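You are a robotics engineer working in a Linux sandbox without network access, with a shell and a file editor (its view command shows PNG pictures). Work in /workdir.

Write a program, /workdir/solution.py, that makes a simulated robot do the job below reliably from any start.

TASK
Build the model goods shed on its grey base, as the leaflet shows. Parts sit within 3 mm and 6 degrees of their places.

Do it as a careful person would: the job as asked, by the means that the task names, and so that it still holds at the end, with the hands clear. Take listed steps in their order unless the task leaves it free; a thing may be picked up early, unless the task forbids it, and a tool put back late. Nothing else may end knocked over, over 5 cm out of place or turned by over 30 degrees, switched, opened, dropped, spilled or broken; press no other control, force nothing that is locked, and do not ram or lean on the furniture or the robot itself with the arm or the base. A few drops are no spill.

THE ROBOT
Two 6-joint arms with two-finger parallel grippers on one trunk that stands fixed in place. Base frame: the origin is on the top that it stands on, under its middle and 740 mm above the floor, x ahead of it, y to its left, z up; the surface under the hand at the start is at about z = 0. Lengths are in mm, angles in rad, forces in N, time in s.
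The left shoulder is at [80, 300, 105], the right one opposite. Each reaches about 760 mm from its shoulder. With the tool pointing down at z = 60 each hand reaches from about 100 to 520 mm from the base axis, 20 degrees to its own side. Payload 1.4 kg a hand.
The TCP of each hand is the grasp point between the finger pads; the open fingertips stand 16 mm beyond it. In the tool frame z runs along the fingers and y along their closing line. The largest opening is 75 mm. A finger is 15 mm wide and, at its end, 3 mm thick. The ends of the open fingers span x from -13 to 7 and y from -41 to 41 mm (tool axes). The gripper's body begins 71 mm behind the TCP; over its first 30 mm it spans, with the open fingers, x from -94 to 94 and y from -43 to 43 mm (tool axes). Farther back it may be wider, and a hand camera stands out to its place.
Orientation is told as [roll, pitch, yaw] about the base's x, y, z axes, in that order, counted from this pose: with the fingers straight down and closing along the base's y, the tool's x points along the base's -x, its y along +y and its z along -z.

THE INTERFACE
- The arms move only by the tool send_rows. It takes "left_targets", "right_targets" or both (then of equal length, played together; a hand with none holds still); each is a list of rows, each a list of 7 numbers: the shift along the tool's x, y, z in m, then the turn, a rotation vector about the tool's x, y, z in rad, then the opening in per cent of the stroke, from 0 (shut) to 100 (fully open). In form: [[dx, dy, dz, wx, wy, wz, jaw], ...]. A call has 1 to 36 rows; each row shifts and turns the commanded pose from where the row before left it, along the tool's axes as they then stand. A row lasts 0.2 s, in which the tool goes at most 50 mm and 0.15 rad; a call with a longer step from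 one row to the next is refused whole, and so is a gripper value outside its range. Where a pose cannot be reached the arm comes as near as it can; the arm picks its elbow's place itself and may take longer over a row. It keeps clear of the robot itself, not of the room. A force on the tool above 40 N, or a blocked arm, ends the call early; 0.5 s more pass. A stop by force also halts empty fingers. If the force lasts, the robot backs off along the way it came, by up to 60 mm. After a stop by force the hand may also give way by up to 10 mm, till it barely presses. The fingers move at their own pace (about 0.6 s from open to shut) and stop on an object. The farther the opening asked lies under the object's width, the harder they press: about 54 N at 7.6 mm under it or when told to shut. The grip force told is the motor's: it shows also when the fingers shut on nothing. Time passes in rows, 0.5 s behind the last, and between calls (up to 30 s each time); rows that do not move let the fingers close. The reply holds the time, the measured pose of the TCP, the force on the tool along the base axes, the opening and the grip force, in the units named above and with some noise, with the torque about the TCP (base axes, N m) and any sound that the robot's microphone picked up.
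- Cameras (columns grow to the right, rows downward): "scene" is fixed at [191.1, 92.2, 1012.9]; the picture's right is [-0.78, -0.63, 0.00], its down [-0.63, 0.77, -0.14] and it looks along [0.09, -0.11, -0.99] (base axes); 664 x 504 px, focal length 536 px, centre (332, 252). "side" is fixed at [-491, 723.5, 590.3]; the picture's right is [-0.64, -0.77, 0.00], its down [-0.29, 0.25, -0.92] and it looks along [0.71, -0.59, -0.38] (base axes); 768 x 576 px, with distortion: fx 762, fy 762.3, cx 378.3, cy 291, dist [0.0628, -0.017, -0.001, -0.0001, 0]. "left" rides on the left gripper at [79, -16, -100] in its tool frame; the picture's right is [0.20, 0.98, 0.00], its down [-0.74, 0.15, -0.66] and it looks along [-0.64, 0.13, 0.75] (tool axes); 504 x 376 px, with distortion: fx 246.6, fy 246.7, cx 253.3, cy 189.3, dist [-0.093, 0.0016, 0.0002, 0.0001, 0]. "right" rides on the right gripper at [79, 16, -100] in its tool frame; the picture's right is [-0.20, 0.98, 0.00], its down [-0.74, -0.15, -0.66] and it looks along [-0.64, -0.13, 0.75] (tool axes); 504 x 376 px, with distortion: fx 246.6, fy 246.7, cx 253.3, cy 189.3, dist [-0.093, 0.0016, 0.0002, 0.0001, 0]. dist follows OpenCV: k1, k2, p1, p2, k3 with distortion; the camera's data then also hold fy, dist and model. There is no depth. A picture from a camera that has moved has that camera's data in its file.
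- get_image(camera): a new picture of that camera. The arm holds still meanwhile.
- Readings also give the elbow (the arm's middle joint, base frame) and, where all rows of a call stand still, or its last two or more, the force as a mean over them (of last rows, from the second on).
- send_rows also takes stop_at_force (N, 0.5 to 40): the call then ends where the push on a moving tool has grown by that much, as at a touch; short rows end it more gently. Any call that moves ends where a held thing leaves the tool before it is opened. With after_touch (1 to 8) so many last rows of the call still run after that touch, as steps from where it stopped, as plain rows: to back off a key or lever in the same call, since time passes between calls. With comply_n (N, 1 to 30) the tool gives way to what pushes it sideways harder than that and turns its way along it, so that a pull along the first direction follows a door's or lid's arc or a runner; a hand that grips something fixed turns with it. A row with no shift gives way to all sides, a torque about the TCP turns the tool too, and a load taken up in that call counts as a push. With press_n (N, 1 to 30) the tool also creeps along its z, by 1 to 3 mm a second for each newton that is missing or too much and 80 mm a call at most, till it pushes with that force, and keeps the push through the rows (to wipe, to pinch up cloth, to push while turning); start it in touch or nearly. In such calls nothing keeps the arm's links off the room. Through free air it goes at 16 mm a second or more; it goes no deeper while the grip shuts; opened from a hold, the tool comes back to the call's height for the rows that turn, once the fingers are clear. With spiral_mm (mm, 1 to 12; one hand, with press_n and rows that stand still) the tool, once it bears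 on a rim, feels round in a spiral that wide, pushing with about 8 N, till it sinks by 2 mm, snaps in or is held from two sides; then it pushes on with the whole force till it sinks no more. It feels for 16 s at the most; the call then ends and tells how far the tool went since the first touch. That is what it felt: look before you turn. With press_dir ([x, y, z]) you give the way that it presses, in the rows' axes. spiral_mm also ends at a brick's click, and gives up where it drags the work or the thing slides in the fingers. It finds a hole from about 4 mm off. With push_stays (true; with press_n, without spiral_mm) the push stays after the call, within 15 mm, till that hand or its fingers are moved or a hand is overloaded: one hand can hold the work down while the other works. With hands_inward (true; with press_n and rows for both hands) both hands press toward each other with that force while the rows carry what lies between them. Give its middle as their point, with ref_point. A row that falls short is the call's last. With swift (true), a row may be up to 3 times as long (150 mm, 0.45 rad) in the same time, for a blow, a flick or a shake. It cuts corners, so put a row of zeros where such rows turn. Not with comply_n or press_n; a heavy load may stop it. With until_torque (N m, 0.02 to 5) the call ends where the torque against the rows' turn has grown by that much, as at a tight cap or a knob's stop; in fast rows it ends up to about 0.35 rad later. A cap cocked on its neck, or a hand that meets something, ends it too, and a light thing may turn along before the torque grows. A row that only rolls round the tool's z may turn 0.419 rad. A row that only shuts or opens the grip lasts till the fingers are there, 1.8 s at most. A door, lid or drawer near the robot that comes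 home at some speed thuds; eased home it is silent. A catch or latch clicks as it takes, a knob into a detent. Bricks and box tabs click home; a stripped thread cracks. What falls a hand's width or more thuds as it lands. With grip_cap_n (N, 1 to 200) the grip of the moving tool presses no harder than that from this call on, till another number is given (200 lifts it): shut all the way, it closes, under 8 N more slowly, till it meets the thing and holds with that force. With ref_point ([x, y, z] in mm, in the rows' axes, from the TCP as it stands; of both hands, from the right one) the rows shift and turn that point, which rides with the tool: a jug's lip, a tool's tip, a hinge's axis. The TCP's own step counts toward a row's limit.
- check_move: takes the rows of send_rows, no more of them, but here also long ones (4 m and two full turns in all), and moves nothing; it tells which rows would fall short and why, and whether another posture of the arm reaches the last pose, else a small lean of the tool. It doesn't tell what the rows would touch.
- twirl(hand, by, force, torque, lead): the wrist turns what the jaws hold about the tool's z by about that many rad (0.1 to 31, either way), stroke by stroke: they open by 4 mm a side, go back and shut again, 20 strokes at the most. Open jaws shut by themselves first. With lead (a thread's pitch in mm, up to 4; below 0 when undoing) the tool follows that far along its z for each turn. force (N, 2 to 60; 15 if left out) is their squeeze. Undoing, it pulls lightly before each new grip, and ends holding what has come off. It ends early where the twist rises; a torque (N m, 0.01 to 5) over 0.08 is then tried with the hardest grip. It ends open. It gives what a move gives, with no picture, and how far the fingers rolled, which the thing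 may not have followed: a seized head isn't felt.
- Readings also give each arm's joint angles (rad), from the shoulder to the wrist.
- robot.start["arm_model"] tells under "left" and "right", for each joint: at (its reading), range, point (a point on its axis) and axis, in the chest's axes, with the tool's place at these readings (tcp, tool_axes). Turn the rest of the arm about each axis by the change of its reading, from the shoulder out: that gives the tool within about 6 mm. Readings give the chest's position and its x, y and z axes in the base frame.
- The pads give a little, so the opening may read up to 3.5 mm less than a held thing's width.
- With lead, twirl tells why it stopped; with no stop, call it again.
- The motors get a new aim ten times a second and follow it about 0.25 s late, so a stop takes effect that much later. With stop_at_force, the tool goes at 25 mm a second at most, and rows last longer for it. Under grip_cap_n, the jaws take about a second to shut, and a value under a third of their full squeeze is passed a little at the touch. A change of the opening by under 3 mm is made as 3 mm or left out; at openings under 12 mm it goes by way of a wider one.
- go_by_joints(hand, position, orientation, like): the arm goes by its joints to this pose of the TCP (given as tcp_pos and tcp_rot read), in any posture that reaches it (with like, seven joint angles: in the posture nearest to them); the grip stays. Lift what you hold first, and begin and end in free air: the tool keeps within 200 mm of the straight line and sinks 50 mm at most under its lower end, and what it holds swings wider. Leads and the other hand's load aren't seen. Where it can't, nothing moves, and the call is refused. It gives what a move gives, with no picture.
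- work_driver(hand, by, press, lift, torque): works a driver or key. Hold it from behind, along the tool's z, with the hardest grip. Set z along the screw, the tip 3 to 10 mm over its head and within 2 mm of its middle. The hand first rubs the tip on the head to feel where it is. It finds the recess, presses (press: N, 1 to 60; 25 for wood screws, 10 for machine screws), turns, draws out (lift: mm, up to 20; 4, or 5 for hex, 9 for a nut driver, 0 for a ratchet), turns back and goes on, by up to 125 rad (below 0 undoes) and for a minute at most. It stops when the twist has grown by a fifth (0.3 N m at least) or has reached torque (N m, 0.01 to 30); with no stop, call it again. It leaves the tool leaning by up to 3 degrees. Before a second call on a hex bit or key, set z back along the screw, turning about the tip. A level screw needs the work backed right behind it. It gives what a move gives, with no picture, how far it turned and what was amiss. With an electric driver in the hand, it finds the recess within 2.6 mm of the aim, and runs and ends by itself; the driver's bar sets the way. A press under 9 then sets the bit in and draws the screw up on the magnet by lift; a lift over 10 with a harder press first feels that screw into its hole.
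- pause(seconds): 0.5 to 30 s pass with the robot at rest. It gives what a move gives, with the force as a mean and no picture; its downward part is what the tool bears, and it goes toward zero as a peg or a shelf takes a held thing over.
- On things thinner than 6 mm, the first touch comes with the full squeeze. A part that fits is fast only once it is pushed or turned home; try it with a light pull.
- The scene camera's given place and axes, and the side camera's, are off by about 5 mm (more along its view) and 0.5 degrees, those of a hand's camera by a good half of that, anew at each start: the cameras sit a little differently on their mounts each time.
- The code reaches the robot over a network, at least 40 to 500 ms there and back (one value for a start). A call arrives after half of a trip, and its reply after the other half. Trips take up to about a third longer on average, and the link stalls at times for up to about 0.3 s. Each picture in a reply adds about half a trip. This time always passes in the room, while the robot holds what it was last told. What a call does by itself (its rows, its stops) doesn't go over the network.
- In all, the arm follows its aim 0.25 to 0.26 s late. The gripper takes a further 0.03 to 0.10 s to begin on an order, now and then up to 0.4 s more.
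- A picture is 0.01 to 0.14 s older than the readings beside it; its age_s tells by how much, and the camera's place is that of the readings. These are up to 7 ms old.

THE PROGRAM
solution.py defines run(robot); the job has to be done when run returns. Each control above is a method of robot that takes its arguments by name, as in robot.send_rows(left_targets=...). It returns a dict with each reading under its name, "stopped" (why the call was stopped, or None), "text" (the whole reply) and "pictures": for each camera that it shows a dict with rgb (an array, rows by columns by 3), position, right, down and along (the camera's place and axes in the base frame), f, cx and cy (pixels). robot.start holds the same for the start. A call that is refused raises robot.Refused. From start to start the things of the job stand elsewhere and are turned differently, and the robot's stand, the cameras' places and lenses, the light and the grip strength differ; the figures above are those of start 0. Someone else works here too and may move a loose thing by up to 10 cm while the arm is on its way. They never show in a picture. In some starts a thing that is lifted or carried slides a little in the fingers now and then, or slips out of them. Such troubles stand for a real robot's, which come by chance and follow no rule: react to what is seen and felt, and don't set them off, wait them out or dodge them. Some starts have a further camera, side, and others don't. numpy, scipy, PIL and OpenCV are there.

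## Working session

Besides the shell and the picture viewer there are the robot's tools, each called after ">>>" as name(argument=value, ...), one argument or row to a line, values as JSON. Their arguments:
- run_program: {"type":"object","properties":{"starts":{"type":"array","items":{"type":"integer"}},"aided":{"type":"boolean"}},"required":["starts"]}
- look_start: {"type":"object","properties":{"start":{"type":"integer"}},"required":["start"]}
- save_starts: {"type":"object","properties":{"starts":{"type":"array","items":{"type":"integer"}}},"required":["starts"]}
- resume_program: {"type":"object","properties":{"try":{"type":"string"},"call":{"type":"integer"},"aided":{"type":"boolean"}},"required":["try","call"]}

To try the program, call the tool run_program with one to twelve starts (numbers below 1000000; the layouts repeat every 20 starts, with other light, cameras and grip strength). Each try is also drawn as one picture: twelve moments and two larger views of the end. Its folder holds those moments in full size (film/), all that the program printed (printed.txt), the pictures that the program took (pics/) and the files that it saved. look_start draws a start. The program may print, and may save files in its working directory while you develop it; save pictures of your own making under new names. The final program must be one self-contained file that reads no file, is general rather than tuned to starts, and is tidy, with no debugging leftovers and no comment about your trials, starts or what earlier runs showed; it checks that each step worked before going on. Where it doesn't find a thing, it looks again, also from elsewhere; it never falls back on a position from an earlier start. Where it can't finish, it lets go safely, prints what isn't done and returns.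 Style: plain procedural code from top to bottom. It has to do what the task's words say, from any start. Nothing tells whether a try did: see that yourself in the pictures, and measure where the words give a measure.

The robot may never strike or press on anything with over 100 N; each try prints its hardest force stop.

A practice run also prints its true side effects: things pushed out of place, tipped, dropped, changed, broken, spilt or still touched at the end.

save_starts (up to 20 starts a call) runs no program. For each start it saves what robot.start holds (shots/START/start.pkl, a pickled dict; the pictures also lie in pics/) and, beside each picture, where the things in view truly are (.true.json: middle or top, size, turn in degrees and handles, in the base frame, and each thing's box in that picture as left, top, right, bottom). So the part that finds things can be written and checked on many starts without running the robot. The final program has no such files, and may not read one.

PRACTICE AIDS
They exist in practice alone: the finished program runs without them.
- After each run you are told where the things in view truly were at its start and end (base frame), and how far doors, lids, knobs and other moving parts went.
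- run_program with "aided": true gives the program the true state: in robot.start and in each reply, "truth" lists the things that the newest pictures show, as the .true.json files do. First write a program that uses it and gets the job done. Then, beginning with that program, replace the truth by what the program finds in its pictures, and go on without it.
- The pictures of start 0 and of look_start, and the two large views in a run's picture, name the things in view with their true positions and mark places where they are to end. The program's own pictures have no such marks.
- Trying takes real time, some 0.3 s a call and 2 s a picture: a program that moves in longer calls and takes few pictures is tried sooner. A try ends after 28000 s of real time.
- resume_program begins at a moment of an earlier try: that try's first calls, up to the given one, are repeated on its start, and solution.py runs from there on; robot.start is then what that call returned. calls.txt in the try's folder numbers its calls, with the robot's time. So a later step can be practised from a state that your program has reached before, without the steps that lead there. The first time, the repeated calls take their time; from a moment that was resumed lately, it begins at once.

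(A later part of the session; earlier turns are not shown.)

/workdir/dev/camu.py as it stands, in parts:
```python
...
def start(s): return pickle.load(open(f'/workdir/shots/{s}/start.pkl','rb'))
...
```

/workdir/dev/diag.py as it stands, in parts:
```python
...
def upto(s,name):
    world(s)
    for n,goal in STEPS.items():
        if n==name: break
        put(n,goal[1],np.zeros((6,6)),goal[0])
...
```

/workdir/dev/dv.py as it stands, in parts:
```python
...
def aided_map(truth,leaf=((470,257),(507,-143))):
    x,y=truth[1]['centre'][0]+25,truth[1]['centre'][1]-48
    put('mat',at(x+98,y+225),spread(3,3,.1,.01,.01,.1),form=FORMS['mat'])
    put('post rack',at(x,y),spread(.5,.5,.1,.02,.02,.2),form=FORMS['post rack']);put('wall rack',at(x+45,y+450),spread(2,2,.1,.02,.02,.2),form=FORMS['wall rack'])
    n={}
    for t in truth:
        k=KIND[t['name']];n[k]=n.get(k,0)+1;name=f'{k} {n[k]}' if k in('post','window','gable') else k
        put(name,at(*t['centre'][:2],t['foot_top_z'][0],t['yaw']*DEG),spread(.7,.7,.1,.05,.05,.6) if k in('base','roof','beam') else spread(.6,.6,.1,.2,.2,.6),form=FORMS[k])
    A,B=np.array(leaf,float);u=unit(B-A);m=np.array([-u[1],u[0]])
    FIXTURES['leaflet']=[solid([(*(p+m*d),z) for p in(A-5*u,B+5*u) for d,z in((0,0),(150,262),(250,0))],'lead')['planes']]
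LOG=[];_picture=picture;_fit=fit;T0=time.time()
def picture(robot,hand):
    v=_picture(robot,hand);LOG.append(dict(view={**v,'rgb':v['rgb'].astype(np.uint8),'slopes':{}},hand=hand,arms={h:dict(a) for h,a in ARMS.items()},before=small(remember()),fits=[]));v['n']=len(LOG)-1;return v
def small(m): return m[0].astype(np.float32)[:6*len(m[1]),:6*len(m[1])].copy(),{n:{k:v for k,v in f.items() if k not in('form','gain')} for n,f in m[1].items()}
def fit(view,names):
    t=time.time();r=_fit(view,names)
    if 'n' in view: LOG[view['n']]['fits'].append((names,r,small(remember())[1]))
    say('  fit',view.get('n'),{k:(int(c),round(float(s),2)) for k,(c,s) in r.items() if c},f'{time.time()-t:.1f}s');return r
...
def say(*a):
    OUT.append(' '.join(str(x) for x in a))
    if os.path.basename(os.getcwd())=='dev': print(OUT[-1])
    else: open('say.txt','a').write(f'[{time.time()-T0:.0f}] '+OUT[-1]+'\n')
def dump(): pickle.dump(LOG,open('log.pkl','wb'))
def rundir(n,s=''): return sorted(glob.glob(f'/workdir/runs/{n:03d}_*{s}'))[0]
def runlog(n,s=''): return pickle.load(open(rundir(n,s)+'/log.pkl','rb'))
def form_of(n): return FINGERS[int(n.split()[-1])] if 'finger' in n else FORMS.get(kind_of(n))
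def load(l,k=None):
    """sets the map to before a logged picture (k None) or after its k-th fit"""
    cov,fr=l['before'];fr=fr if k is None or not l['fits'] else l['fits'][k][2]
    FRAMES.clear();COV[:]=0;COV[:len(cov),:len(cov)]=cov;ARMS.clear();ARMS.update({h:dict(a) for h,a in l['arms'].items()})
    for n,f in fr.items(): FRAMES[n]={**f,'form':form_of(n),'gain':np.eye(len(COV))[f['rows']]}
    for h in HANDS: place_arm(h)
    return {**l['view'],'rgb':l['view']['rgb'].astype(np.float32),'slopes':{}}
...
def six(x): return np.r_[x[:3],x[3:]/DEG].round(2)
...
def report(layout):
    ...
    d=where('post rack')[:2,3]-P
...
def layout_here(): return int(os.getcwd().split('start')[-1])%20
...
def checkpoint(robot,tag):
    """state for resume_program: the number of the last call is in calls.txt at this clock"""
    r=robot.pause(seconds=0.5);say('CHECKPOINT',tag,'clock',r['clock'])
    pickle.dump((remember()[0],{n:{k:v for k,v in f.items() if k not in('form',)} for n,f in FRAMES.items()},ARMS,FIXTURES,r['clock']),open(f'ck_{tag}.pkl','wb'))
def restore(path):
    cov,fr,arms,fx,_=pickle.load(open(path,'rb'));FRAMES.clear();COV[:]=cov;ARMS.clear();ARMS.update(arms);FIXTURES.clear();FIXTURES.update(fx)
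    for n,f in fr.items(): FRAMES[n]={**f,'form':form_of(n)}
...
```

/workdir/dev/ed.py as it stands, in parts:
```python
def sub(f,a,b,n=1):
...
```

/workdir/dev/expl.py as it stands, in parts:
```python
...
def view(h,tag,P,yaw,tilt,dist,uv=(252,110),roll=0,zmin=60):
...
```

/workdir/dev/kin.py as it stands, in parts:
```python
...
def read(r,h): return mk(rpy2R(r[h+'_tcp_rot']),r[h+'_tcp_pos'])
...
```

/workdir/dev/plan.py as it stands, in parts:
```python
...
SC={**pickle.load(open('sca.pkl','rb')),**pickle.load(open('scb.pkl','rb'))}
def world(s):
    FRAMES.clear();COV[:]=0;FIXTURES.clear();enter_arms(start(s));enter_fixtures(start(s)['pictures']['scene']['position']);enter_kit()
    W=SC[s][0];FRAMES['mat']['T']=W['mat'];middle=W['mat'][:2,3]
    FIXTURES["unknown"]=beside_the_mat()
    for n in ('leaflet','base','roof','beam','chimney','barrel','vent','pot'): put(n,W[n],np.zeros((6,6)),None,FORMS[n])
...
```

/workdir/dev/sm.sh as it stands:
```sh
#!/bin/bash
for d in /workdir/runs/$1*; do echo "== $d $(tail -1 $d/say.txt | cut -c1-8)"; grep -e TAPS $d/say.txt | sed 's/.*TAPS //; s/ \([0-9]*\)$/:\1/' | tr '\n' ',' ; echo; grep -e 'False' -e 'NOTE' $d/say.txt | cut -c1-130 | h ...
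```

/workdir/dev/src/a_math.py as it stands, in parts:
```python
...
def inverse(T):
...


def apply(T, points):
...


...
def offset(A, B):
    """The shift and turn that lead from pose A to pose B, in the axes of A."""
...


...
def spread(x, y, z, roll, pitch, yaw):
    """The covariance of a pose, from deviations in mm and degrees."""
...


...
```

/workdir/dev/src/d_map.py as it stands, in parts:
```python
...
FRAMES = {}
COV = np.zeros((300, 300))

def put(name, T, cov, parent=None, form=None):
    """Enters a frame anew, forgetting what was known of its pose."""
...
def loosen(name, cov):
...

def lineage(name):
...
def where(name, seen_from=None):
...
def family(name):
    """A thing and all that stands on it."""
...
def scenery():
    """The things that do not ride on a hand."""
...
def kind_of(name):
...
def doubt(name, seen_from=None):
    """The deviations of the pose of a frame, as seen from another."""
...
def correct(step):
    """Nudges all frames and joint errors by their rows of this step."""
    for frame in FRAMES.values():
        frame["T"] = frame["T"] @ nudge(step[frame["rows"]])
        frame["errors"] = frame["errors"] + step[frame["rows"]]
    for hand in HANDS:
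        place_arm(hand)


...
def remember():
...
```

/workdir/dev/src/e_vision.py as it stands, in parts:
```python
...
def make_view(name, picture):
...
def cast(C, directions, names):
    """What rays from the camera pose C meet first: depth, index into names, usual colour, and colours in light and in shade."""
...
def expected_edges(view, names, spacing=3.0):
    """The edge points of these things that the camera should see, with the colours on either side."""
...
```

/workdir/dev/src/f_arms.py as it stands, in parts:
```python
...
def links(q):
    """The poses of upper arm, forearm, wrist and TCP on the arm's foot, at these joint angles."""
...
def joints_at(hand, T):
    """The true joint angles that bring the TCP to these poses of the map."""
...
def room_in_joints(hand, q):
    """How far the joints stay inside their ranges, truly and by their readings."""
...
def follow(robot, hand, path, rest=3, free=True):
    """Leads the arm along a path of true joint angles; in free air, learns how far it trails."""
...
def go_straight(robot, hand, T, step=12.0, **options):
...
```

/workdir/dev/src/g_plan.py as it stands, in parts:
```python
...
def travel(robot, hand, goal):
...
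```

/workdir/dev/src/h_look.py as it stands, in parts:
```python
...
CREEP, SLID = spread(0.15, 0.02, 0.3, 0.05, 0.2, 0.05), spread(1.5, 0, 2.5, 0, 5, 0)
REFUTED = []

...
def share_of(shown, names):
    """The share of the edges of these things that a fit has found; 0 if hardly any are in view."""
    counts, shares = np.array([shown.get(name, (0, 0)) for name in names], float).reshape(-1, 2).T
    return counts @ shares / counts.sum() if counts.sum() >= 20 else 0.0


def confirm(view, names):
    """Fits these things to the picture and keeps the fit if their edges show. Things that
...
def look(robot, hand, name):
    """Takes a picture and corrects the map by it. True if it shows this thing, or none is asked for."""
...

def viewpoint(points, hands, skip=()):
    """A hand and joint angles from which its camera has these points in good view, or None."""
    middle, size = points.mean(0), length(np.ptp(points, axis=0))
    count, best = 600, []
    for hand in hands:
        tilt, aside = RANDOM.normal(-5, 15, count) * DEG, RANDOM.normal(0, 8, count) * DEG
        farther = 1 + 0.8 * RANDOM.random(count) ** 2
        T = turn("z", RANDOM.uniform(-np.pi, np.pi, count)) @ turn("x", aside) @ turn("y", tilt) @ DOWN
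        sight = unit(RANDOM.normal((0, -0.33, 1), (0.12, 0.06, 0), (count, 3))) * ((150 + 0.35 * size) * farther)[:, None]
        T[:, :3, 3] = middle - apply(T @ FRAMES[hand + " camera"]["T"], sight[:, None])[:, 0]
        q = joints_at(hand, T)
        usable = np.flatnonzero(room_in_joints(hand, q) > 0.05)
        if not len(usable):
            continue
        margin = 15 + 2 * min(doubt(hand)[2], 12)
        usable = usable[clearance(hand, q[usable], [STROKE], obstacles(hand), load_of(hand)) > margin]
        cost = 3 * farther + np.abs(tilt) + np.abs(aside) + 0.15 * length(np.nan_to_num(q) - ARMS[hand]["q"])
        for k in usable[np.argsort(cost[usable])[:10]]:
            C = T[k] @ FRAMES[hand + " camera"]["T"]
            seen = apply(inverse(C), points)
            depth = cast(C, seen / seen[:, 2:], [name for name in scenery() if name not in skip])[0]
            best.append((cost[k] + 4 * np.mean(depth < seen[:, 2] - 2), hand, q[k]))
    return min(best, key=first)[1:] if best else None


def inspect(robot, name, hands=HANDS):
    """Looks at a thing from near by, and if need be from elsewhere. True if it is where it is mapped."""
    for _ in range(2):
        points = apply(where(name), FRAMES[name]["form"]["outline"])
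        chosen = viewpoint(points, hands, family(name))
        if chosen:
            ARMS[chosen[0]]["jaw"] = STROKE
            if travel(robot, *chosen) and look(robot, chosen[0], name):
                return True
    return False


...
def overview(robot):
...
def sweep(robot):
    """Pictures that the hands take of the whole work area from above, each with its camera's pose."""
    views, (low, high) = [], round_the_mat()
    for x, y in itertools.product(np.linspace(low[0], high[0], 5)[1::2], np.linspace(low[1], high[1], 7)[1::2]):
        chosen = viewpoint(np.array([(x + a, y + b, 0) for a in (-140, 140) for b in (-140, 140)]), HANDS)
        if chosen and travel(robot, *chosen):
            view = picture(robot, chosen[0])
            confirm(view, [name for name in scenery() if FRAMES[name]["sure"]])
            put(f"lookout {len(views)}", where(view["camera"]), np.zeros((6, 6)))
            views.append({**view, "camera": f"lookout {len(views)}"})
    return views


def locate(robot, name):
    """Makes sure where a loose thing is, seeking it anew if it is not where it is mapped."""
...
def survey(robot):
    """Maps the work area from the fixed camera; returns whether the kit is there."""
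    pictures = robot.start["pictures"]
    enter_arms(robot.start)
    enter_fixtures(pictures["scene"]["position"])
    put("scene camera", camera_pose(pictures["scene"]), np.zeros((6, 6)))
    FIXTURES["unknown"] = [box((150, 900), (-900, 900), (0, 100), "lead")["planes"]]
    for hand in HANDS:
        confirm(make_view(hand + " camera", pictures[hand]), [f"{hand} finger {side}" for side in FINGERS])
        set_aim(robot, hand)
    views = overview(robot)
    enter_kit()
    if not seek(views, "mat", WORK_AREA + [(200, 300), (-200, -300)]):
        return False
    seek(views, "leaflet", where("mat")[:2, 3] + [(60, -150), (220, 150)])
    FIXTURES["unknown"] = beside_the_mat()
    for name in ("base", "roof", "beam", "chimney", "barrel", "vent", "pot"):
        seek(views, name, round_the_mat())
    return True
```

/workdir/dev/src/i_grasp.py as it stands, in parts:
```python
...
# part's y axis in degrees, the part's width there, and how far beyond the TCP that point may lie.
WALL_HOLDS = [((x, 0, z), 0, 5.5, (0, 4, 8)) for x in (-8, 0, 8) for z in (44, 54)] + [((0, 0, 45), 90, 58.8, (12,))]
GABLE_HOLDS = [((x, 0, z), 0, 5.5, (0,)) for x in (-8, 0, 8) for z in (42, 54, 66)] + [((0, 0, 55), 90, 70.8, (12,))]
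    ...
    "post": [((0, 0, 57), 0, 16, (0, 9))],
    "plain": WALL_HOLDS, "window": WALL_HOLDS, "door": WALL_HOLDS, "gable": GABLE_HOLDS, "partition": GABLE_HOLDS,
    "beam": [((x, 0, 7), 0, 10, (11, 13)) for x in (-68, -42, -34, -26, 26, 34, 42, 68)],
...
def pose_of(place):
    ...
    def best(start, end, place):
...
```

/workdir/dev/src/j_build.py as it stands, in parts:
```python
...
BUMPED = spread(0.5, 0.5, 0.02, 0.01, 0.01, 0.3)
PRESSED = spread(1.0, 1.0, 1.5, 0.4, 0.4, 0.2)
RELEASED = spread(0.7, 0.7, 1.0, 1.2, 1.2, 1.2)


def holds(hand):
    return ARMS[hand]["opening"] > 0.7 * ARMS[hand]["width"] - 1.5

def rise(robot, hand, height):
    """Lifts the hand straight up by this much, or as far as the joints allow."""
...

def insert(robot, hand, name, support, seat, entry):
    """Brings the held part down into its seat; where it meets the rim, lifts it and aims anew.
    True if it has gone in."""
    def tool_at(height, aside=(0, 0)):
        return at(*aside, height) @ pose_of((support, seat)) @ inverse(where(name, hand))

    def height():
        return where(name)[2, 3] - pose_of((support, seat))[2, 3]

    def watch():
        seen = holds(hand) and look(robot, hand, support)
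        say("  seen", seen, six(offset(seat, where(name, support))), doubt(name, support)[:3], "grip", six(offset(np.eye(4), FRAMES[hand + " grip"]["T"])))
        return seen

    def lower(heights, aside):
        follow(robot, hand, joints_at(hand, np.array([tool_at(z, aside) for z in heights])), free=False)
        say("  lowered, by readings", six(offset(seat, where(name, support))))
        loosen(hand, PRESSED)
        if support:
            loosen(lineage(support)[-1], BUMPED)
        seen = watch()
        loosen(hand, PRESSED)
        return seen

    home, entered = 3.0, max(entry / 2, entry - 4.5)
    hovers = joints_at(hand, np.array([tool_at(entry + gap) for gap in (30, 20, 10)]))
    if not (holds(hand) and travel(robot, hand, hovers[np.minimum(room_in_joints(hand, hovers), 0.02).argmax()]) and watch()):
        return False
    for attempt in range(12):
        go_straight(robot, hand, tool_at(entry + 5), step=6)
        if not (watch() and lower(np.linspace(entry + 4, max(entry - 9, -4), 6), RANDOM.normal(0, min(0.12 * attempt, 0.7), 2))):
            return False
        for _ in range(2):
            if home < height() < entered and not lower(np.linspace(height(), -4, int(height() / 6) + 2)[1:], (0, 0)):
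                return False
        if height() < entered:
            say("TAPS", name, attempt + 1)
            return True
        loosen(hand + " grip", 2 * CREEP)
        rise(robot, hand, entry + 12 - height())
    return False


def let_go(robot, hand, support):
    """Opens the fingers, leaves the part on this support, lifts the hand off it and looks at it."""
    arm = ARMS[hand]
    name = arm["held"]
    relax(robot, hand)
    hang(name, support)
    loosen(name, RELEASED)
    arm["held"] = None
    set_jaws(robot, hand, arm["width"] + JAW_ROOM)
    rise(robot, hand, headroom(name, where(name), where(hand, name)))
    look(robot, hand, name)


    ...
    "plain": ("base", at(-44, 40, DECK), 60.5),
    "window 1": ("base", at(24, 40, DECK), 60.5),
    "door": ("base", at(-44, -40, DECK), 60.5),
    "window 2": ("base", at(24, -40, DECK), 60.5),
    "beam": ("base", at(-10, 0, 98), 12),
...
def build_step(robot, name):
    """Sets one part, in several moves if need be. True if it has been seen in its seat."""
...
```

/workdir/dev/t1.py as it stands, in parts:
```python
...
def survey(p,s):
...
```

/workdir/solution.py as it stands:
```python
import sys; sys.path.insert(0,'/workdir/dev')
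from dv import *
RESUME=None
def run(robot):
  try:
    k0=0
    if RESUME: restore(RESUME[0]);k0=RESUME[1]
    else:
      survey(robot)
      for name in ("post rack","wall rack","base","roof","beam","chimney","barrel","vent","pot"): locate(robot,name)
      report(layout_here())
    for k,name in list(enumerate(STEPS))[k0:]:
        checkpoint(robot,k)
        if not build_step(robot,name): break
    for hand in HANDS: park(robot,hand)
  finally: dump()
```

```bash
cd /workdir/dev; python - <<'EOF'
from ed import sub
sub('d_map.py','COV = np.zeros((300, 300))','COV = np.zeros((330, 330))')
sub('i_grasp.py','''WALL_HOLDS = [((x, 0, z), 0, 5.5, (0, 4, 8)) for x in (-8, 0, 8) for z in (44, 54)] + [((0, 0, 45), 90, 58.8, (12,))]''',
'''WALL_HOLDS = [((x, 0, z), 0, 5.5, (0, 4, 8)) for x in (-8, 0, 8) for z in (48, 54)] + [((0, 0, 45), 90, 58.8, (12,))]
DOOR_HOLDS = [((x, 0, 55), 0, 5.5, (10.5,)) for x in (-10, -5, 0, 5, 10)] + WALL_HOLDS[-1:]''')
sub('i_grasp.py','"door": WALL_HOLDS','"door": DOOR_HOLDS')
sub('h_look.py','''def viewpoint(points, hands, skip=()):
    """A hand and joint angles from which its camera has these points in good view, or None."""''','''def viewpoint(points, names=()):
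    """A hand and joint angles from which its camera has these points, and many edges of these things, in view."""''')
sub('h_look.py','''    for hand in hands:
        tilt''','''    for hand in HANDS:
        tilt''')
sub('h_look.py','''        for k in usable[np.argsort(cost[usable])[:10]]:
            C = T[k] @ FRAMES[hand + " camera"]["T"]
            seen = apply(inverse(C), points)
            depth = cast(C, seen / seen[:, 2:], [name for name in scenery() if name not in skip])[0]
            best.append((cost[k] + 4 * np.mean(depth < seen[:, 2] - 2), hand, q[k]))
''','''        for k in usable[np.argsort(cost[usable])[:12]]:
            put("lookout", T[k] @ FRAMES[hand + " camera"]["T"], np.zeros((6, 6)))
            edges = len(expected_edges({**LENSES[hand], "camera": "lookout"}, names)["index"]) if names else 0
            best.append((cost[k] - 2.5 * np.log(edges + 5), hand, q[k]))
''')
sub('h_look.py','def inspect(robot, name, hands=HANDS):','def inspect(robot, name):')
sub('h_look.py','viewpoint(points, hands, family(name))','viewpoint(points, family(name))')
sub('h_look.py','for b in (-140, 140)]), HANDS)','for b in (-140, 140)]))')
sub('h_look.py','REFUTED = []','LENSES, REFUTED = {}, []')
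sub('h_look.py','''        confirm(make_view(hand + " camera", pictures[hand]), [f''','''        LENSES[hand] = make_view(hand + " camera", pictures[hand])
        confirm(LENSES[hand], [f''')
sub('h_look.py','if counts.sum() >= 20 else 0.0','if counts.sum() >= 14 else 0.0')
# aiming anew
s=open('src/j_build.py').read();a=s.index('def insert(');b=s.index('def let_go(')
s=s[:a]+'''def insert(robot, hand, name, support, seat, entry):
    """Brings the held part down into its seat; where it meets the rim, lifts it and aims where
    the seat is likeliest to be after all. True if it has gone in."""
    def tool_at(height, aside=(0, 0)):
        return at(z=height) @ pose_of((support, seat)) @ at(*aside) @ inverse(where(name, hand))

    def height():
        return where(name)[2, 3] - pose_of((support, seat))[2, 3]

    def watch():
        seen = holds(hand) and look(robot, hand, support)
        say("  seen", seen, six(offset(seat, where(name, support))), doubt(name, support)[:3], "grip", six(offset(np.eye(4), FRAMES[hand + " grip"]["T"])))
        return seen

    def lower(heights, aside):
        follow(robot, hand, joints_at(hand, np.array([tool_at(z, aside) for z in heights])), free=False)
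        say("  lowered, by readings", six(offset(seat, where(name, support))), aside)
        loosen(hand, PRESSED)
        if support:
            loosen(lineage(support)[-1], BUMPED)
        seen = watch()
        loosen(hand, PRESSED)
        return seen

    entered, play = max(entry / 2, entry - 4.5), PLAY.get(kind_of(name), (0.6, 2.0))
    aims = np.array(list(itertools.product(np.linspace(-2, 2, 17), repeat=2)))
    hits = np.exp(-np.square((aims[:, None] - aims) / np.hypot(play, 0.5)).sum(2))
    chances = (1 + np.square(aims / 0.9).sum(1)) ** -2
    hovers = joints_at(hand, np.array([tool_at(entry + gap) for gap in (30, 20, 10)]))
    if not (holds(hand) and travel(robot, hand, hovers[np.minimum(room_in_joints(hand, hovers), 0.02).argmax()]) and watch()):
        return False
    for attempt in range(14):
        aim = aims[(hits @ chances).argmax()]
        go_straight(robot, hand, tool_at(entry + 5, aim), step=6)
        if not (watch() and lower(np.linspace(entry + 4, max(entry - 9, -4), 6), aim)):
            return False
        for _ in range(2):
            if 3 < height() < entered and not lower(np.linspace(height(), -4, int(height() / 6) + 2)[1:], aim):
                return False
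        if height() < entered:
            say("TAPS", name, attempt + 1)
            return True
        chances *= 1 - 0.8 * np.exp(-np.square((aims - where(name, support)[:2, 3] @ seat[:2, :2] + seat[:2, 3] @ seat[:2, :2]) / play).sum(1))
        loosen(hand + " grip", 2 * CREEP)
        rise(robot, hand, entry + 12 - height())
    return False


'''+s[b:]
s=s.replace("(aims - where(name, support)[:2, 3] @ seat[:2, :2] + seat[:2, 3] @ seat[:2, :2])","(aims - offset(seat, where(name, support))[:2])")
s=s.replace('''RELEASED = spread(0.7, 0.7, 1.0, 1.2, 1.2, 1.2)
''','''RELEASED = spread(0.7, 0.7, 1.0, 1.2, 1.2, 1.2)
# How far off a part may be along its x and y and still enter its seat, if it is not a wall.
PLAY = {"post": (0.5, 0.5), "beam": (3.0, 0.6), "roof": (3.0, 3.0), "chimney": (0.7, 0.7), "vent": (0.6, 0.5),
        "barrel": (0.6, 0.6), "pot": (0.4, 0.4)}
''')
open('src/j_build.py','w').write(s)
# dev logging in small files
s=open('dv.py').read()
s=s.replace('''    v=_picture(robot,hand);LOG.append(''','''    dump();v=_picture(robot,hand);LOG.append(''')
s=s.replace('''def dump(): pickle.dump(LOG,open('log.pkl','wb'))''','''def dump():
    os.makedirs('L',exist_ok=True)
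    for i,l in enumerate(LOG):
        if l is not None: pickle.dump(l,open(f'L/{i:03d}.pkl','wb'))
        if i<len(LOG)-1: LOG[i]=None
class Lazy:
    def __init__(s,d): s.f=sorted(glob.glob(d+'/L/*.pkl'))
    def __len__(s): return len(s.f)
    def __getitem__(s,i): return pickle.load(open(s.f[i],'rb'))''')
s=s.replace('''def runlog(n,s=''): return pickle.load(open(rundir(n,s)+'/log.pkl','rb'))''','''def runlog(n,s=''): return Lazy(rundir(n,s))''')
s=s.replace("if 'n' in view: LOG[view['n']]","if 'n' in view and LOG[view['n']]: LOG[view['n']]")
s=s.replace("ARMS,FIXTURES,r['clock']),open","ARMS,FIXTURES,LENSES),open").replace("cov,fr,arms,fx,_=pickle.load(open(path,'rb'));","cov,fr,arms,fx,ln=pickle.load(open(path,'rb'));LENSES.update(ln);")
s=s.replace("pickle.dump((remember()[0],","[v.update(slopes={},rgb=None) for v in LENSES.values()];pickle.dump((remember()[0],")
open('dv.py','w').write(s)
s=open('plan.py').read()
s=s.replace("    W=SC[s][0];","    LENSES.update({h:make_view(h+' camera',start(s)['pictures'][h]) for h in HANDS});W=SC[s][0];");open('plan.py','w').write(s)
EOF
cat > t11.py <<'EOF'
from diag import *
import dv
dv.say=lambda *a:None
for s in (3,0,6):
  for n,nxt in (('plain','window 1'),('door','window 2'),('beam','roof'),('pot',None)):
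    upto(s,nxt);o=[]
    for k in range(4):
        t=time.time();h,q=viewpoint(apply(where(n),FRAMES[n]['form']['outline']),[n]);put('lookout',where(h+' foot')@links(q)[3]@FRAMES[h+' camera']['T'],np.zeros((6,6)));o.append(len(expected_edges({**LENSES[h],'camera':'lookout'},[n])['index']))
    print(s,n,o,round(time.time()-t,1))
EOF
OMP_NUM_THREADS=1 python t11.py; OMP_NUM_THREADS=1 python plan.py 0 6 9 5 15 | cut -c1-110; rm -f ../runs/0{0,1}*/log.pkl ../runs/0{1,2}[0-2]*/ck_*
```

```text
3 plain [58, 63, 59, 55] 0.1
3 door [101, 83, 86, 89] 0.2
3 beam [212, 193, 195, 185] 0.2
3 pot [34, 35, 33, 36] 0.1
0 plain [46, 43, 42, 48] 0.1
0 door [82, 98, 72, 88] 0.1
0 beam [200, 198, 205, 195] 0.2
0 pot [31, 34, 36, 36] 0.1
6 plain [43, 62, 52, 49] 0.1
6 door [72, 69, 48, 57] 0.1
6 beam [213, 183, 177, 218] 0.1
6 pot [34, 32, 34, 31] 0.1
 0 r1:9 r1:9 r1:9 r1:9 r2:9 r1:9 r4:6 r4:6 l2:9 l3:6 r2:7 r3:4 l3:6 l2:3 r-1:4 l5:2 r2:6 l-2:5 r2:4 3
 6 r1:9 r1:9 r1:9 r1:9 r1:9 r1:9 l1:4 l1:9 r5:4 l2:7 l3:6 l2:3 r3:6 l3:0 r1:4 r2:9 r4:4 r5:4 r2:4 4
 9 r1:9 r1:9 r1:9 r1:9 r1:9 r1:9 l2:8 l1:9 r5:4 l2:7 r2:7 l1:7 r3:5 l1:4 r1:4 l3:8 r2:6 r-3:4 r2:4 3
 5 r1:9 r1:9 r1:9 r1:9 r1:9 r1:9 l1:9 l2:9 l1:9 l1:2>r3:5 r2:7 r2:7 l2:7 l2:2 r1:4 r1:9 r2:6 * r2:4 4
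15 r1:9 r3:8 r1:9 r1:9 r1:9 r1:9 l2:9 l1:9 l3:5 l3:6 l3:6 l2:7 l2:7 l1:3 r2:3 r2:9 l2:6 r-1:5 l3:3 3
   post post post post post post part gabl gabl plai wind door wind beam roof chim vent barr pot 
```

```bash
cd /workdir/dev; cat > main_dev.py <<'EOF'
import sys; sys.path.insert(0,'/workdir/dev')
from dv import *
import dv
RESUME=None
class Stop(Exception): pass
def halt(robot):
    say('NOTE halted');raise Stop
def run(robot):
  try:
    k0=0
    if RESUME: restore(RESUME[0]);k0=RESUME[1]
    else:
      survey(robot)
      for name in ("post rack","wall rack","base","roof","beam","chimney","barrel","vent","pot"): locate(robot,name)
      report(layout_here())
    dv.sweep=halt
    for k,name in list(enumerate(STEPS))[k0:]:
        checkpoint(robot,k)
        if not build_step(robot,name): break
    overview(robot)
  except Stop: pass
  finally: dump()
EOF
cp main_dev.py ../solution.py
```

```text
(no output)
```

>>> run_program(
  starts=[161,172],
)

```text
start 161: the program ran to its end; ended at 1189 s after 619 calls; force stops 0; side effects: none; picture: runs/024_start161/film.png
truly, at the start (base frame, mm): goods shed base middle [290.0, -27.0, 10.0], turned -3.0 degrees; grooved timber post middle [260.0, -227.0, 41.0], turned -90.0 degrees; grooved timber post middle [260.0, -275.0, 41.0], turned -90.0 degrees; grooved timber post middle [260.0, -323.0, 41.0], turned -90.0 degrees; grooved timber post middle [310.0, -227.0, 41.0], turned -90.0 degrees; grooved timber post middle [310.0, -275.0, 41.0], turned -90.0 degrees; grooved timber post middle [310.0, -323.0, 41.0], turned -90.0 degrees; door panel middle [261.0, 127.0, 35.0], turned -90.0 degrees; window panel middle [307.0, 127.0, 35.0], turned -90.0 degrees; window panel middle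 [353.0, 127.0, 35.0], turned -90.0 degrees; plain brick panel middle [399.0, 127.0, 35.0], turned -90.0 degrees; plastered partition middle [261.0, 217.0, 50.0], turned -90.0 degrees; brick gable middle [330.0, 217.0, 50.0], turned -90.0 degrees; brick gable middle [400.0, 217.0, 50.0], turned -90.0 degrees; ridge beam middle [523.0, 240.0, 8.0], turned 131.0 degrees; slate roof middle [439.0, -291.0, 26.0], turned 92.0 degrees
truly, at the end (base frame, mm): goods shed base middle [290.0, -27.0, 10.0], turned -3.0 degrees; grooved timber post middle [278.0, -67.0, 42.0], turned -93.0 degrees; grooved timber post middle [214.0, 17.0, 42.0], turned 177.0 degrees; grooved timber post middle [210.0, -63.0, 42.0], turned 177.0 degrees; grooved timber post middle [350.0, 10.0, 42.0], turned 177.0 degrees; grooved timber post middle [346.0, -70.0, 42.0], turned 177.0 degrees; grooved timber post middle [282.0, 13.0, 42.0], turned -93.0 degrees; door panel middle [243.0, -65.0, 49.0], turned 177.0 degrees; window panel middle [315.0, 11.0, 49.0], turned -3.0 degrees; window panel middle [311.0, -68.0, 49.0], turned -3.0 degrees; plain brick panel middle [247.0, 15.0, 49.0], turned -3.0 degrees; plastered partition middle [280.0, -26.0, 64.0], turned 87.0 degrees; brick gable middle [212.0, -23.0, 64.0], turned 88.0 degrees; brick gable middle [349.0, -29.0, 64.0], turned -93.0 degrees; ridge beam middle [281.0, -26.0, 106.0], turned 177.0 degrees; slate roof middle [280.0, -26.0, 101.0], turned -3.0 degrees

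start 172: the program did not end by itself; ended at 129 s after 32 calls; force stops 0; side effects: none; picture: runs/024_start172/film.png
truly, at the start (base frame, mm): goods shed base middle [118.0, -569.0, 10.0], turned -118.0 degrees; grooved timber post middle [260.0, -527.0, 41.0], turned -90.0 degrees; grooved timber post middle [260.0, -575.0, 41.0], turned -90.0 degrees; grooved timber post middle [260.0, -623.0, 41.0], turned -90.0 degrees; grooved timber post middle [310.0, -527.0, 41.0], turned -90.0 degrees; grooved timber post middle [310.0, -575.0, 41.0], turned -90.0 degrees; grooved timber post middle [310.0, -623.0, 41.0], turned -90.0 degrees; door panel middle [261.0, -173.0, 35.0], turned -90.0 degrees; window panel middle [307.0, -173.0, 35.0], turned -90.0 degrees; window panel middle [353.0, -173.0, 35.0], turned -90.0 degrees; plain brick panel middle [399.0, -173.0, 35.0], turned -90.0 degrees; plastered partition middle [261.0, -83.0, 50.0], turned -90.0 degrees; brick gable middle [330.0, -83.0, 50.0], turned -90.0 degrees; brick gable middle [400.0, -83.0, 50.0], turned -90.0 degrees; ridge beam middle [475.0, -60.0, 8.0], turned -127.0 degrees; slate roof middle [358.0, -372.0, 26.0], turned 37.0 degrees
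truly, at the end (base frame, mm): goods shed base middle [118.0, -569.0, 10.0], turned -118.0 degrees; grooved timber post middle [260.0, -527.0, 41.0], turned -90.0 degrees; grooved timber post middle [260.0, -575.0, 41.0], turned -90.0 degrees; grooved timber post middle [260.0, -623.0, 41.0], turned -90.0 degrees; grooved timber post middle [310.0, -527.0, 41.0], turned -90.0 degrees; grooved timber post middle [310.0, -575.0, 41.0], turned -90.0 degrees; grooved timber post middle [310.0, -623.0, 41.0], turned -90.0 degrees; door panel middle [261.0, -173.0, 35.0], turned -90.0 degrees; window panel middle [307.0, -173.0, 35.0], turned -90.0 degrees; window panel middle [353.0, -173.0, 35.0], turned -90.0 degrees; plain brick panel middle [399.0, -173.0, 35.0], turned -90.0 degrees; plastered partition middle [261.0, -83.0, 50.0], turned -90.0 degrees; brick gable middle [330.0, -83.0, 50.0], turned -90.0 degrees; brick gable middle [400.0, -83.0, 50.0], turned -90.0 degrees; ridge beam middle [475.0, -60.0, 8.0], turned -127.0 degrees; slate roof middle [358.0, -372.0, 26.0], turned 37.0 degrees
```

```bash
cd /workdir/dev; ./sm.sh 024
```

```text
== /workdir/runs/024_start161 [1105] N
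post 1:2,post 2:1,post 3:2,post 4:1,post 5:2,post 6:2,partition:2,gable 1:1,gable 2:1,plain:1,window 1:2,door:1,window 2:1,beam:1,roof:1,chimney:2,vent:1,barrel:1,pot:1,pot:1,
[251]   NOTE slid [0.66 0.78 0.74 0.66 0.51] [ 0.67 -0.03  1.84  0.08 -0.39 -0.06]
[342]   NOTE slid [0.69 0.69 0.69 0.4  0.34] [-0.66  0.06 -0.51  0.05 -0.32  0.08]
[431]   NOTE slid [0.62 0.8  0.79 0.79 0.67] [ 0.66 -0.01  3.06 -0.   -2.28  0.12]
[469]   NOTE slid [0.76 0.78 0.73 0.62 0.44] [-0.66  0.06  0.19 -0.08 -0.87  0.13]
[512]   NOTE slid [0.58 0.6  0.59 0.5  0.28] [-0.65  0.05  0.08 -0.05 -0.83  0.17]
[580]   NOTE slid [0.67 0.68 0.52 0.08 0.23] [-0.24 -0.02  1.23  0.05 -0.27 -0.04]
[758]   NOTE slid [0.76 0.77 0.78 0.22 0.28] [ 0.16  0.06 -0.17  0.07 -1.62 -0.06]
[850]   seated? barrel False [-0.23 -0.8  -1.6  -0.34  0.18 -0.1 ] [1.   1.08 1.28 1.25 1.25 1.28]
[876]   NOTE slid [0.42 0.58 0.57 0.58 0.61] [-0.2  -0.1   2.77  0.16 -7.18 -0.05]
[879]   NOTE slid [0.56 0.53 0.54 0.57 0.12] [-0.16 -0.05  0.59  0.01 -0.93  0.01]
[890]   NOTE slid [0.57 0.52 0.53 0.58 0.18] [-0.19  0.03  0.58  0.03 -0.1  -0.01]
[895]   NOTE slid [0.47 0.41 0.5  0.43 0.04] [ 0.13 -0.01 -0.25 -0.01 -0.73  0.02]
[905]   NOTE slid [0.46 0.39 0.5  0.45 0.08] [-0.1   0.02  0.54 -0.   -0.88  0.  ]
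[916]   NOTE slid [0.48 0.45 0.47 0.49 0.06] [-0.53  0.02  1.31  0.01 -1.06 -0.01]
== /workdir/runs/024_start172 [83]   f

[10] seek base -> False 2.3s
[43] seek base -> False 2.1s
[55] inspect base -> False 9.5s
```

```bash
cd /workdir; tail -12 runs/024_start172/say.txt | cut -c1-200; cat runs/024_start172/printed.txt | tail -5; tail -3 runs/024_start172/calls.txt; free -m; dmesg 2>/dev/null | tail -3; echo; sed -n '/STEP beam/,$p' runs/024_start161/say.txt | grep -e STEP -e seen -e seated -e opening -e TAPS -e spot| cut -c1-140
```

```text
[76] pass_through left -> True 3.6s
[76] route right -> True 0.0s
[78] pass_through right -> True 2.3s
[79]   fit 8 {'post rack': (196, 0.99), 'post 1': (59, 1.0), 'post 2': (54, 1.0), 'post 3': (15, 1.0), 'post 4': (52, 0.94), 'post 5': (43, 1.0), 'post 6': (70, 0.91)} 0.3s
[79] viewpoint -> right 0.0s
[79] route right -> True 0.0s
[81] pass_through right -> True 1.5s
[81]   fit 9 {} 0.0s
[81] viewpoint -> right 0.0s
[81] route right -> True 0.0s
[82] pass_through right -> True 1.4s
[83]   fit 10 {'wall rack': (139, 0.99), 'window 2': (69, 0.87), 'plain': (53, 0.89), 'gable 2': (75, 0.77)} 0.2s
30 124.9 s get_image
31 128.4 s send_rows
32 128.5 s get_image
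               total        used        free      shared  buff/cache   available
Mem:            3984         272        3758          13         154        3712
Swap:              0           0           0

[658] STEP beam left 0.4 tilt 10 [-28.26   0.    19.8 ] base [-10.   0.  98.]
[671]   opening 9.0 10
[680]   seen True [-3.11 -1.56 41.77  0.25 -0.1  -0.48] [0.3  0.24 0.45] grip [ 1.01  0.05  2.07 -0.06  0.15  0.05]
[684]   seen True [-0.67  0.21 16.02  0.15 -0.03  0.15] [0.32 0.21 0.51] grip [ 1.    0.08  2.02 -0.09  0.11 -0.05]
[689]   seen True [ 0.66  0.36  2.27  0.02 -0.07  0.07] [0.32 0.19 0.55] grip [ 1.06  0.08  2.04 -0.09  0.11 -0.1 ]
[689] TAPS beam 1
[694] spot beam -> 0.6666666666666666 0.1s
[694]   seated? beam True [-0.12 -0.06  2.15  0.01 -0.28  0.2 ] [0.61 0.29 0.91 1.18 0.5  0.16]
[695] STEP roof right 0.35 tilt 10 [-11.91   0.    56.83] base [-10.   0.  75.]
[713]   opening 11.0 12
[721]   seen True [-0.13 -2.33 37.15 -0.88  0.34  0.05] [0.23 0.22 0.26] grip [ 0.84  0.05  2.88 -0.17 -0.08 -0.  ]
[726]   seen True [ 0.31 -0.69 14.93 -0.52  0.24 -0.12] [0.21 0.21 0.24] grip [ 0.87  0.05  2.76 -0.18 -0.04  0.04]
[731]   seen True [-0.27 -0.71  2.24 -0.51  0.25 -0.07] [0.26 0.34 0.24] grip [ 0.89  0.05  2.73 -0.19 -0.02  0.06]
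[731] TAPS roof 1
[736] spot roof -> 0.936 0.7s
[736]   seated? roof True [-0.07  0.46 -0.41 -0.03 -0.15  0.17] [0.27 0.38 0.24 0.12 0.13 0.24]
[737] STEP chimney right 0.8 tilt 30 [ 0.  0. 36.] roof [50.   0.  43.2]
[748]   opening 21.2 21.8
[754]   seen True [ 1.73 -0.41 42.87  0.44 -0.67 -0.19] [0.24 0.48 0.26] grip [-1.16  0.04 -1.59  0.03 -0.4   0.01]
[758]   seen True [ 0.11  0.09 15.27  1.74 -0.48 -0.08] [0.18 0.48 0.29] grip [-0.99  0.09 -1.77  0.09 -2.03 -0.06]
[764]   seen True [ 0.37 -0.88  9.67  0.87 -1.31 -0.4 ] [0.17 0.42 0.26] grip [-1.07  0.09 -1.68  0.13 -1.91 -0.11]
[771]   seen True [ 0.4   0.47 13.24 -0.11  0.07  0.16] [0.16 0.39 0.26] grip [-1.07  0.09 -1.73  0.17 -1.92 -0.12]
[777]   seen True [-0.22  1.02  0.96  0.43 -0.04  0.27] [0.16 0.42 0.24] grip [-1.04  0.09 -1.79  0.19 -1.93 -0.1 ]
[777] TAPS chimney 2
[783] spot chimney -> 0.8636363636363636 0.1s
[783]   seated? chimney True [-0.55 -0.29  0.89  0.53  0.32  0.2 ] [0.26 0.46 0.36 0.35 0.36 0.68]
[784] STEP vent right 0.75 tilt 10 [-0.   -1.56 31.86] roof [-47.    0.   43.2]
[796]   opening 23.0 24.8
[802]   seen True [ 1.2  -3.58 37.68  0.35 -0.11 -0.16] [0.21 0.44 0.46] grip [-0.24 -0.   -1.68  0.03 -0.16  0.01]
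[806]   seen True [ 1.67 -1.08 15.13  0.32 -0.11 -0.13] [0.17 0.43 0.46] grip [-0.18 -0.   -1.7   0.01 -0.16  0.01]
[811]   seen True [ 0.34 -0.34  0.22  0.01 -0.16  0.09] [0.17 0.45 0.47] grip [-0.16 -0.01 -1.7   0.01 -0.19  0.01]
[811] TAPS vent 1
[817] spot vent -> 0.7647058823529411 0.1s
[817]   seated? vent True [ 0.37 -0.44  0.18  0.33  0.14 -0.42] [0.44 0.88 0.93 1.04 1.05 1.  ]
[819] STEP barrel right 0.59 tilt 0 [ 0.  0. 27.] base [ 85. -36.  14.]
[829]   opening 20.5 21.4
[836]   seen True [-0.03  0.41 33.26  0.04 -0.11  0.26] [0.3  0.49 0.44] grip [2.14 0.01 0.44 0.   0.38 0.01]
[839]   seen True [-0.76  1.77  9.98  0.17 -0.07  0.21] [0.32 0.49 0.45] grip [2.15 0.01 0.43 0.   0.38 0.01]
[844]   seen True [-0.43 -0.92 -1.23 -0.26  0.06 -0.09] [0.34 0.53 0.45] grip [2.15 0.01 0.42 0.   0.38 0.01]
[844] TAPS barrel 1
[849] spot barrel -> 0.0 0.0s
[850]   seated? barrel False [-0.23 -0.8  -1.6  -0.34  0.18 -0.1 ] [1.   1.08 1.28 1.25 1.25 1.28]
[856] spot barrel -> 0.9333333333333333 0.1s
[856]   seated? barrel True [-0.14 -0.38 -0.95 -0.28 -0.45 -0.08] [1.38 0.35 0.3  0.65 0.59 1.56]
[857] STEP pot right 0.47 tilt 20 [ 2.36 -1.98 27.46] chimney [ 0.   0.  33.3]
[869]   opening 12.0 13.3
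[876]   seen True [-5.3   4.54 36.27  4.79  5.42 -0.01] [0.64 0.65 0.94] grip [ 1.45 -0.09  2.66  0.16 -6.93 -0.05]
[880]   seen True [-2.37  0.71 13.81  0.81  1.03 -0.14] [0.76 0.74 1.19] grip [ 1.22 -0.14  3.22  0.16 -7.87 -0.04]
[885]   seen True [ 1.28 -2.41  6.12  0.42  0.08 -0.02] [0.7  0.69 1.07] grip [ 1.47 -0.14  2.71  0.15 -7.93 -0.03]
[890]   seen True [-1.62  1.62 13.36  0.5   0.13  0.18] [0.77 0.75 1.25] grip [ 1.21 -0.12  3.26  0.19 -8.03 -0.04]
[895]   seen True [-0.91 -1.57  5.92  0.71  0.69  0.17] [1.49 1.31 1.32] grip [ 1.37 -0.12  3.04  0.17 -8.76 -0.03]
[900]   seen True [-1.68  6.32 14.89  1.2   0.04  0.15] [0.66 0.66 1.06] grip [ 1.75 -0.12  2.31  0.17 -7.86 -0.02]
[905]   seen True [-0.96  0.34  5.58  1.31  1.02 -0.12] [1.51 1.34 1.32] grip [ 1.57 -0.1   2.83  0.17 -8.74 -0.02]
[911]   seen True [-0.45  7.44 14.24  1.1  -0.41 -0.16] [0.71 0.69 1.1 ] grip [ 1.94 -0.1   2.12  0.18 -7.48 -0.02]
[916]   seen True [-1.86 -0.34  5.44  1.22  1.02  0.37] [1.2  1.08 1.33] grip [ 1.25 -0.08  3.34  0.19 -8.53 -0.03]
[922]   seen True [-2.11  7.84 13.75  0.87 -0.4  -0.05] [0.72 0.69 1.09] grip [ 1.45 -0.09  2.72  0.2  -7.11 -0.02]
[927]   seen True [-1.4  -2.08  6.02  0.3   0.57  0.22] [1.33 1.18 1.23] grip [ 1.44 -0.13  2.8   0.2  -7.26 -0.03]
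[933]   seen True [ 1.03 -0.2  14.74  0.5   0.13  0.05] [0.66 0.64 1.04] grip [ 1.7  -0.13  2.3   0.22 -7.66 -0.03]
[937]   seen True [ 0.88 -0.64  5.91  0.96  0.73 -0.06] [1.42 1.23 1.28] grip [ 1.62 -0.12  2.72  0.2  -8.55 -0.02]
[942]   seen True [-1.11  6.72 14.29  1.03 -0.07 -0.  ] [0.65 0.63 1.  ] grip [ 1.84 -0.12  2.18  0.21 -7.54 -0.01]
[947]   seen True [-0.84 -1.76  6.42  0.46  0.16  0.16] [0.6  0.6  0.91] grip [ 1.81 -0.12  2.19  0.19 -7.54 -0.01]
[953]   seen True [-2.15 -1.31 13.13  0.13  0.51  0.19] [0.52 0.54 0.86] grip [ 1.9  -0.12  2.04  0.21 -7.67 -0.01]
[958]   seen True [-0.09 -1.33  6.25  0.69  0.6  -0.1 ] [1.39 1.22 1.19] grip [ 1.84 -0.14  2.41  0.2  -8.17 -0.  ]
[964]   seen True [-0.24  5.04 13.58  0.79 -0.1  -0.17] [0.66 0.64 0.99] grip [ 1.96 -0.14  2.    0.18 -7.59  0.01]
[970]   seen True [-0.49  0.01  6.16  0.43  0.16  0.07] [0.6  0.6  0.88] grip [ 1.94 -0.14  2.02  0.18 -7.57  0.01]
[976]   seen True [-1.65  1.24 12.63  0.7   0.6   0.21] [0.76 0.71 1.2 ] grip [ 1.34 -0.16  3.12  0.22 -8.22  0.  ]
[981]   seen True [ 1.5  -1.65  6.19  0.37 -0.1  -0.03] [0.66 0.64 1.02] grip [ 1.73 -0.16  2.48  0.2  -8.37  0.01]
[986]   seen True [-2.62  6.71 13.04  1.45  0.39 -0.02] [0.61 0.6  0.99] grip [ 1.95 -0.16  2.17  0.21 -8.07  0.01]
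[992]   seen True [-1.29  2.28  5.01  1.13  1.02  0.29] [1.41 1.23 1.3 ] grip [ 1.58 -0.14  2.94  0.2  -9.09  0.01]
[997]   seen True [-2.02 13.39 14.05  2.12 -0.1  -0.05] [0.7  0.67 1.11] grip [ 2.14 -0.07  1.83  0.21 -7.86  0.01]
[1003]   seen True [-0.5   0.38  6.17  0.6   0.27  0.1 ] [0.62 0.61 0.97] grip [ 2.2  -0.07  1.69  0.19 -7.9   0.02]
[1007]   seen True [-1.63  3.07 13.29  0.71  0.3   0.09] [0.59 0.58 0.95] grip [ 2.23 -0.08  1.69  0.18 -7.88  0.03]
[1012]   seen True [-0.53 -0.83  6.69  0.17  0.2   0.11] [0.56 0.56 0.87] grip [ 2.29 -0.08  1.59  0.17 -7.91  0.03]
[1018]   seen True [-1.17  3.23 13.03  0.92  0.32  0.02] [0.55 0.55 0.87] grip [ 2.33 -0.09  1.48  0.19 -8.17  0.03]
[1023]   seen True [ 0.38 -0.51  6.7   0.45  0.15 -0.1 ] [0.52 0.53 0.81] grip [ 2.36 -0.09  1.46  0.19 -8.18  0.03]
[1031]   seen True [-1.33 -4.32 41.03 -0.49 -0.07  0.09] [2.99 2.16 0.86] grip [ 2.51 -0.08  1.25  0.17 -7.95  0.04]
[1034]   seen True [ 2.88  0.75  8.4   0.09 -1.24 -0.16] [2.99 2.19 1.03] grip [ 2.41 -0.03  1.18  0.19 -7.3   0.03]
[1037]   seen True [-0.28  1.9   0.74  0.18 -0.26 -0.11] [2.96 2.16 0.86] grip [ 2.37 -0.03  1.18  0.2  -7.1   0.03]
[1037] TAPS pot 1
[1041] spot pot -> 0.7916666666666666 0.1s
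[1041]   seated? pot True [  25.53 -235.35 -153.21    0.67    0.86   -6.95] [0.86 0.69 0.98 0.78 0.73 2.88]
[1042] STEP pot right 0.47 tilt 19 [-2.36  1.98 27.46] chimney [ 0.   0.  33.3]
[1055]   opening 12.0 13.3
[1064]   seen True [ 5.73 -3.88 34.38 -4.33 -5.3   0.02] [0.87 0.8  1.36] grip [-1.26 -0.08  2.45  0.05 -7.3  -0.01]
[1067]   seen True [ 2.15 -1.12 15.32 -0.34 -0.53  0.17] [0.77 0.74 1.23] grip [-0.97 -0.11  1.99  0.09 -7.66 -0.03]
[1073]   seen True [ 4.01 -2.39  2.92 -1.82 -2.48 -0.12] [1.79 1.57 1.52] grip [ -2.5   -0.16   4.68   0.1  -10.14  -0.03]
[1073] TAPS pot 1
[1079] spot pot -> 0.3684210526315789 0.1s
[1079]   seated? pot False [ 4.21 -2.77  3.49 -1.87 -2.64 -0.22] [2.03 1.84 1.94 3.34 3.88 1.29]
[1082] spot pot -> 0.2857142857142857 0.1s
[1085] spot pot -> 0.10526315789473684 0.1s
[1096] spot pot -> 0.0 0.1s
[1098] spot pot -> 0.03125 0.1s
[1102] spot pot -> 0.05405405405405406 0.1s
[1104] spot pot -> 0.05128205128205128 0.1s
```

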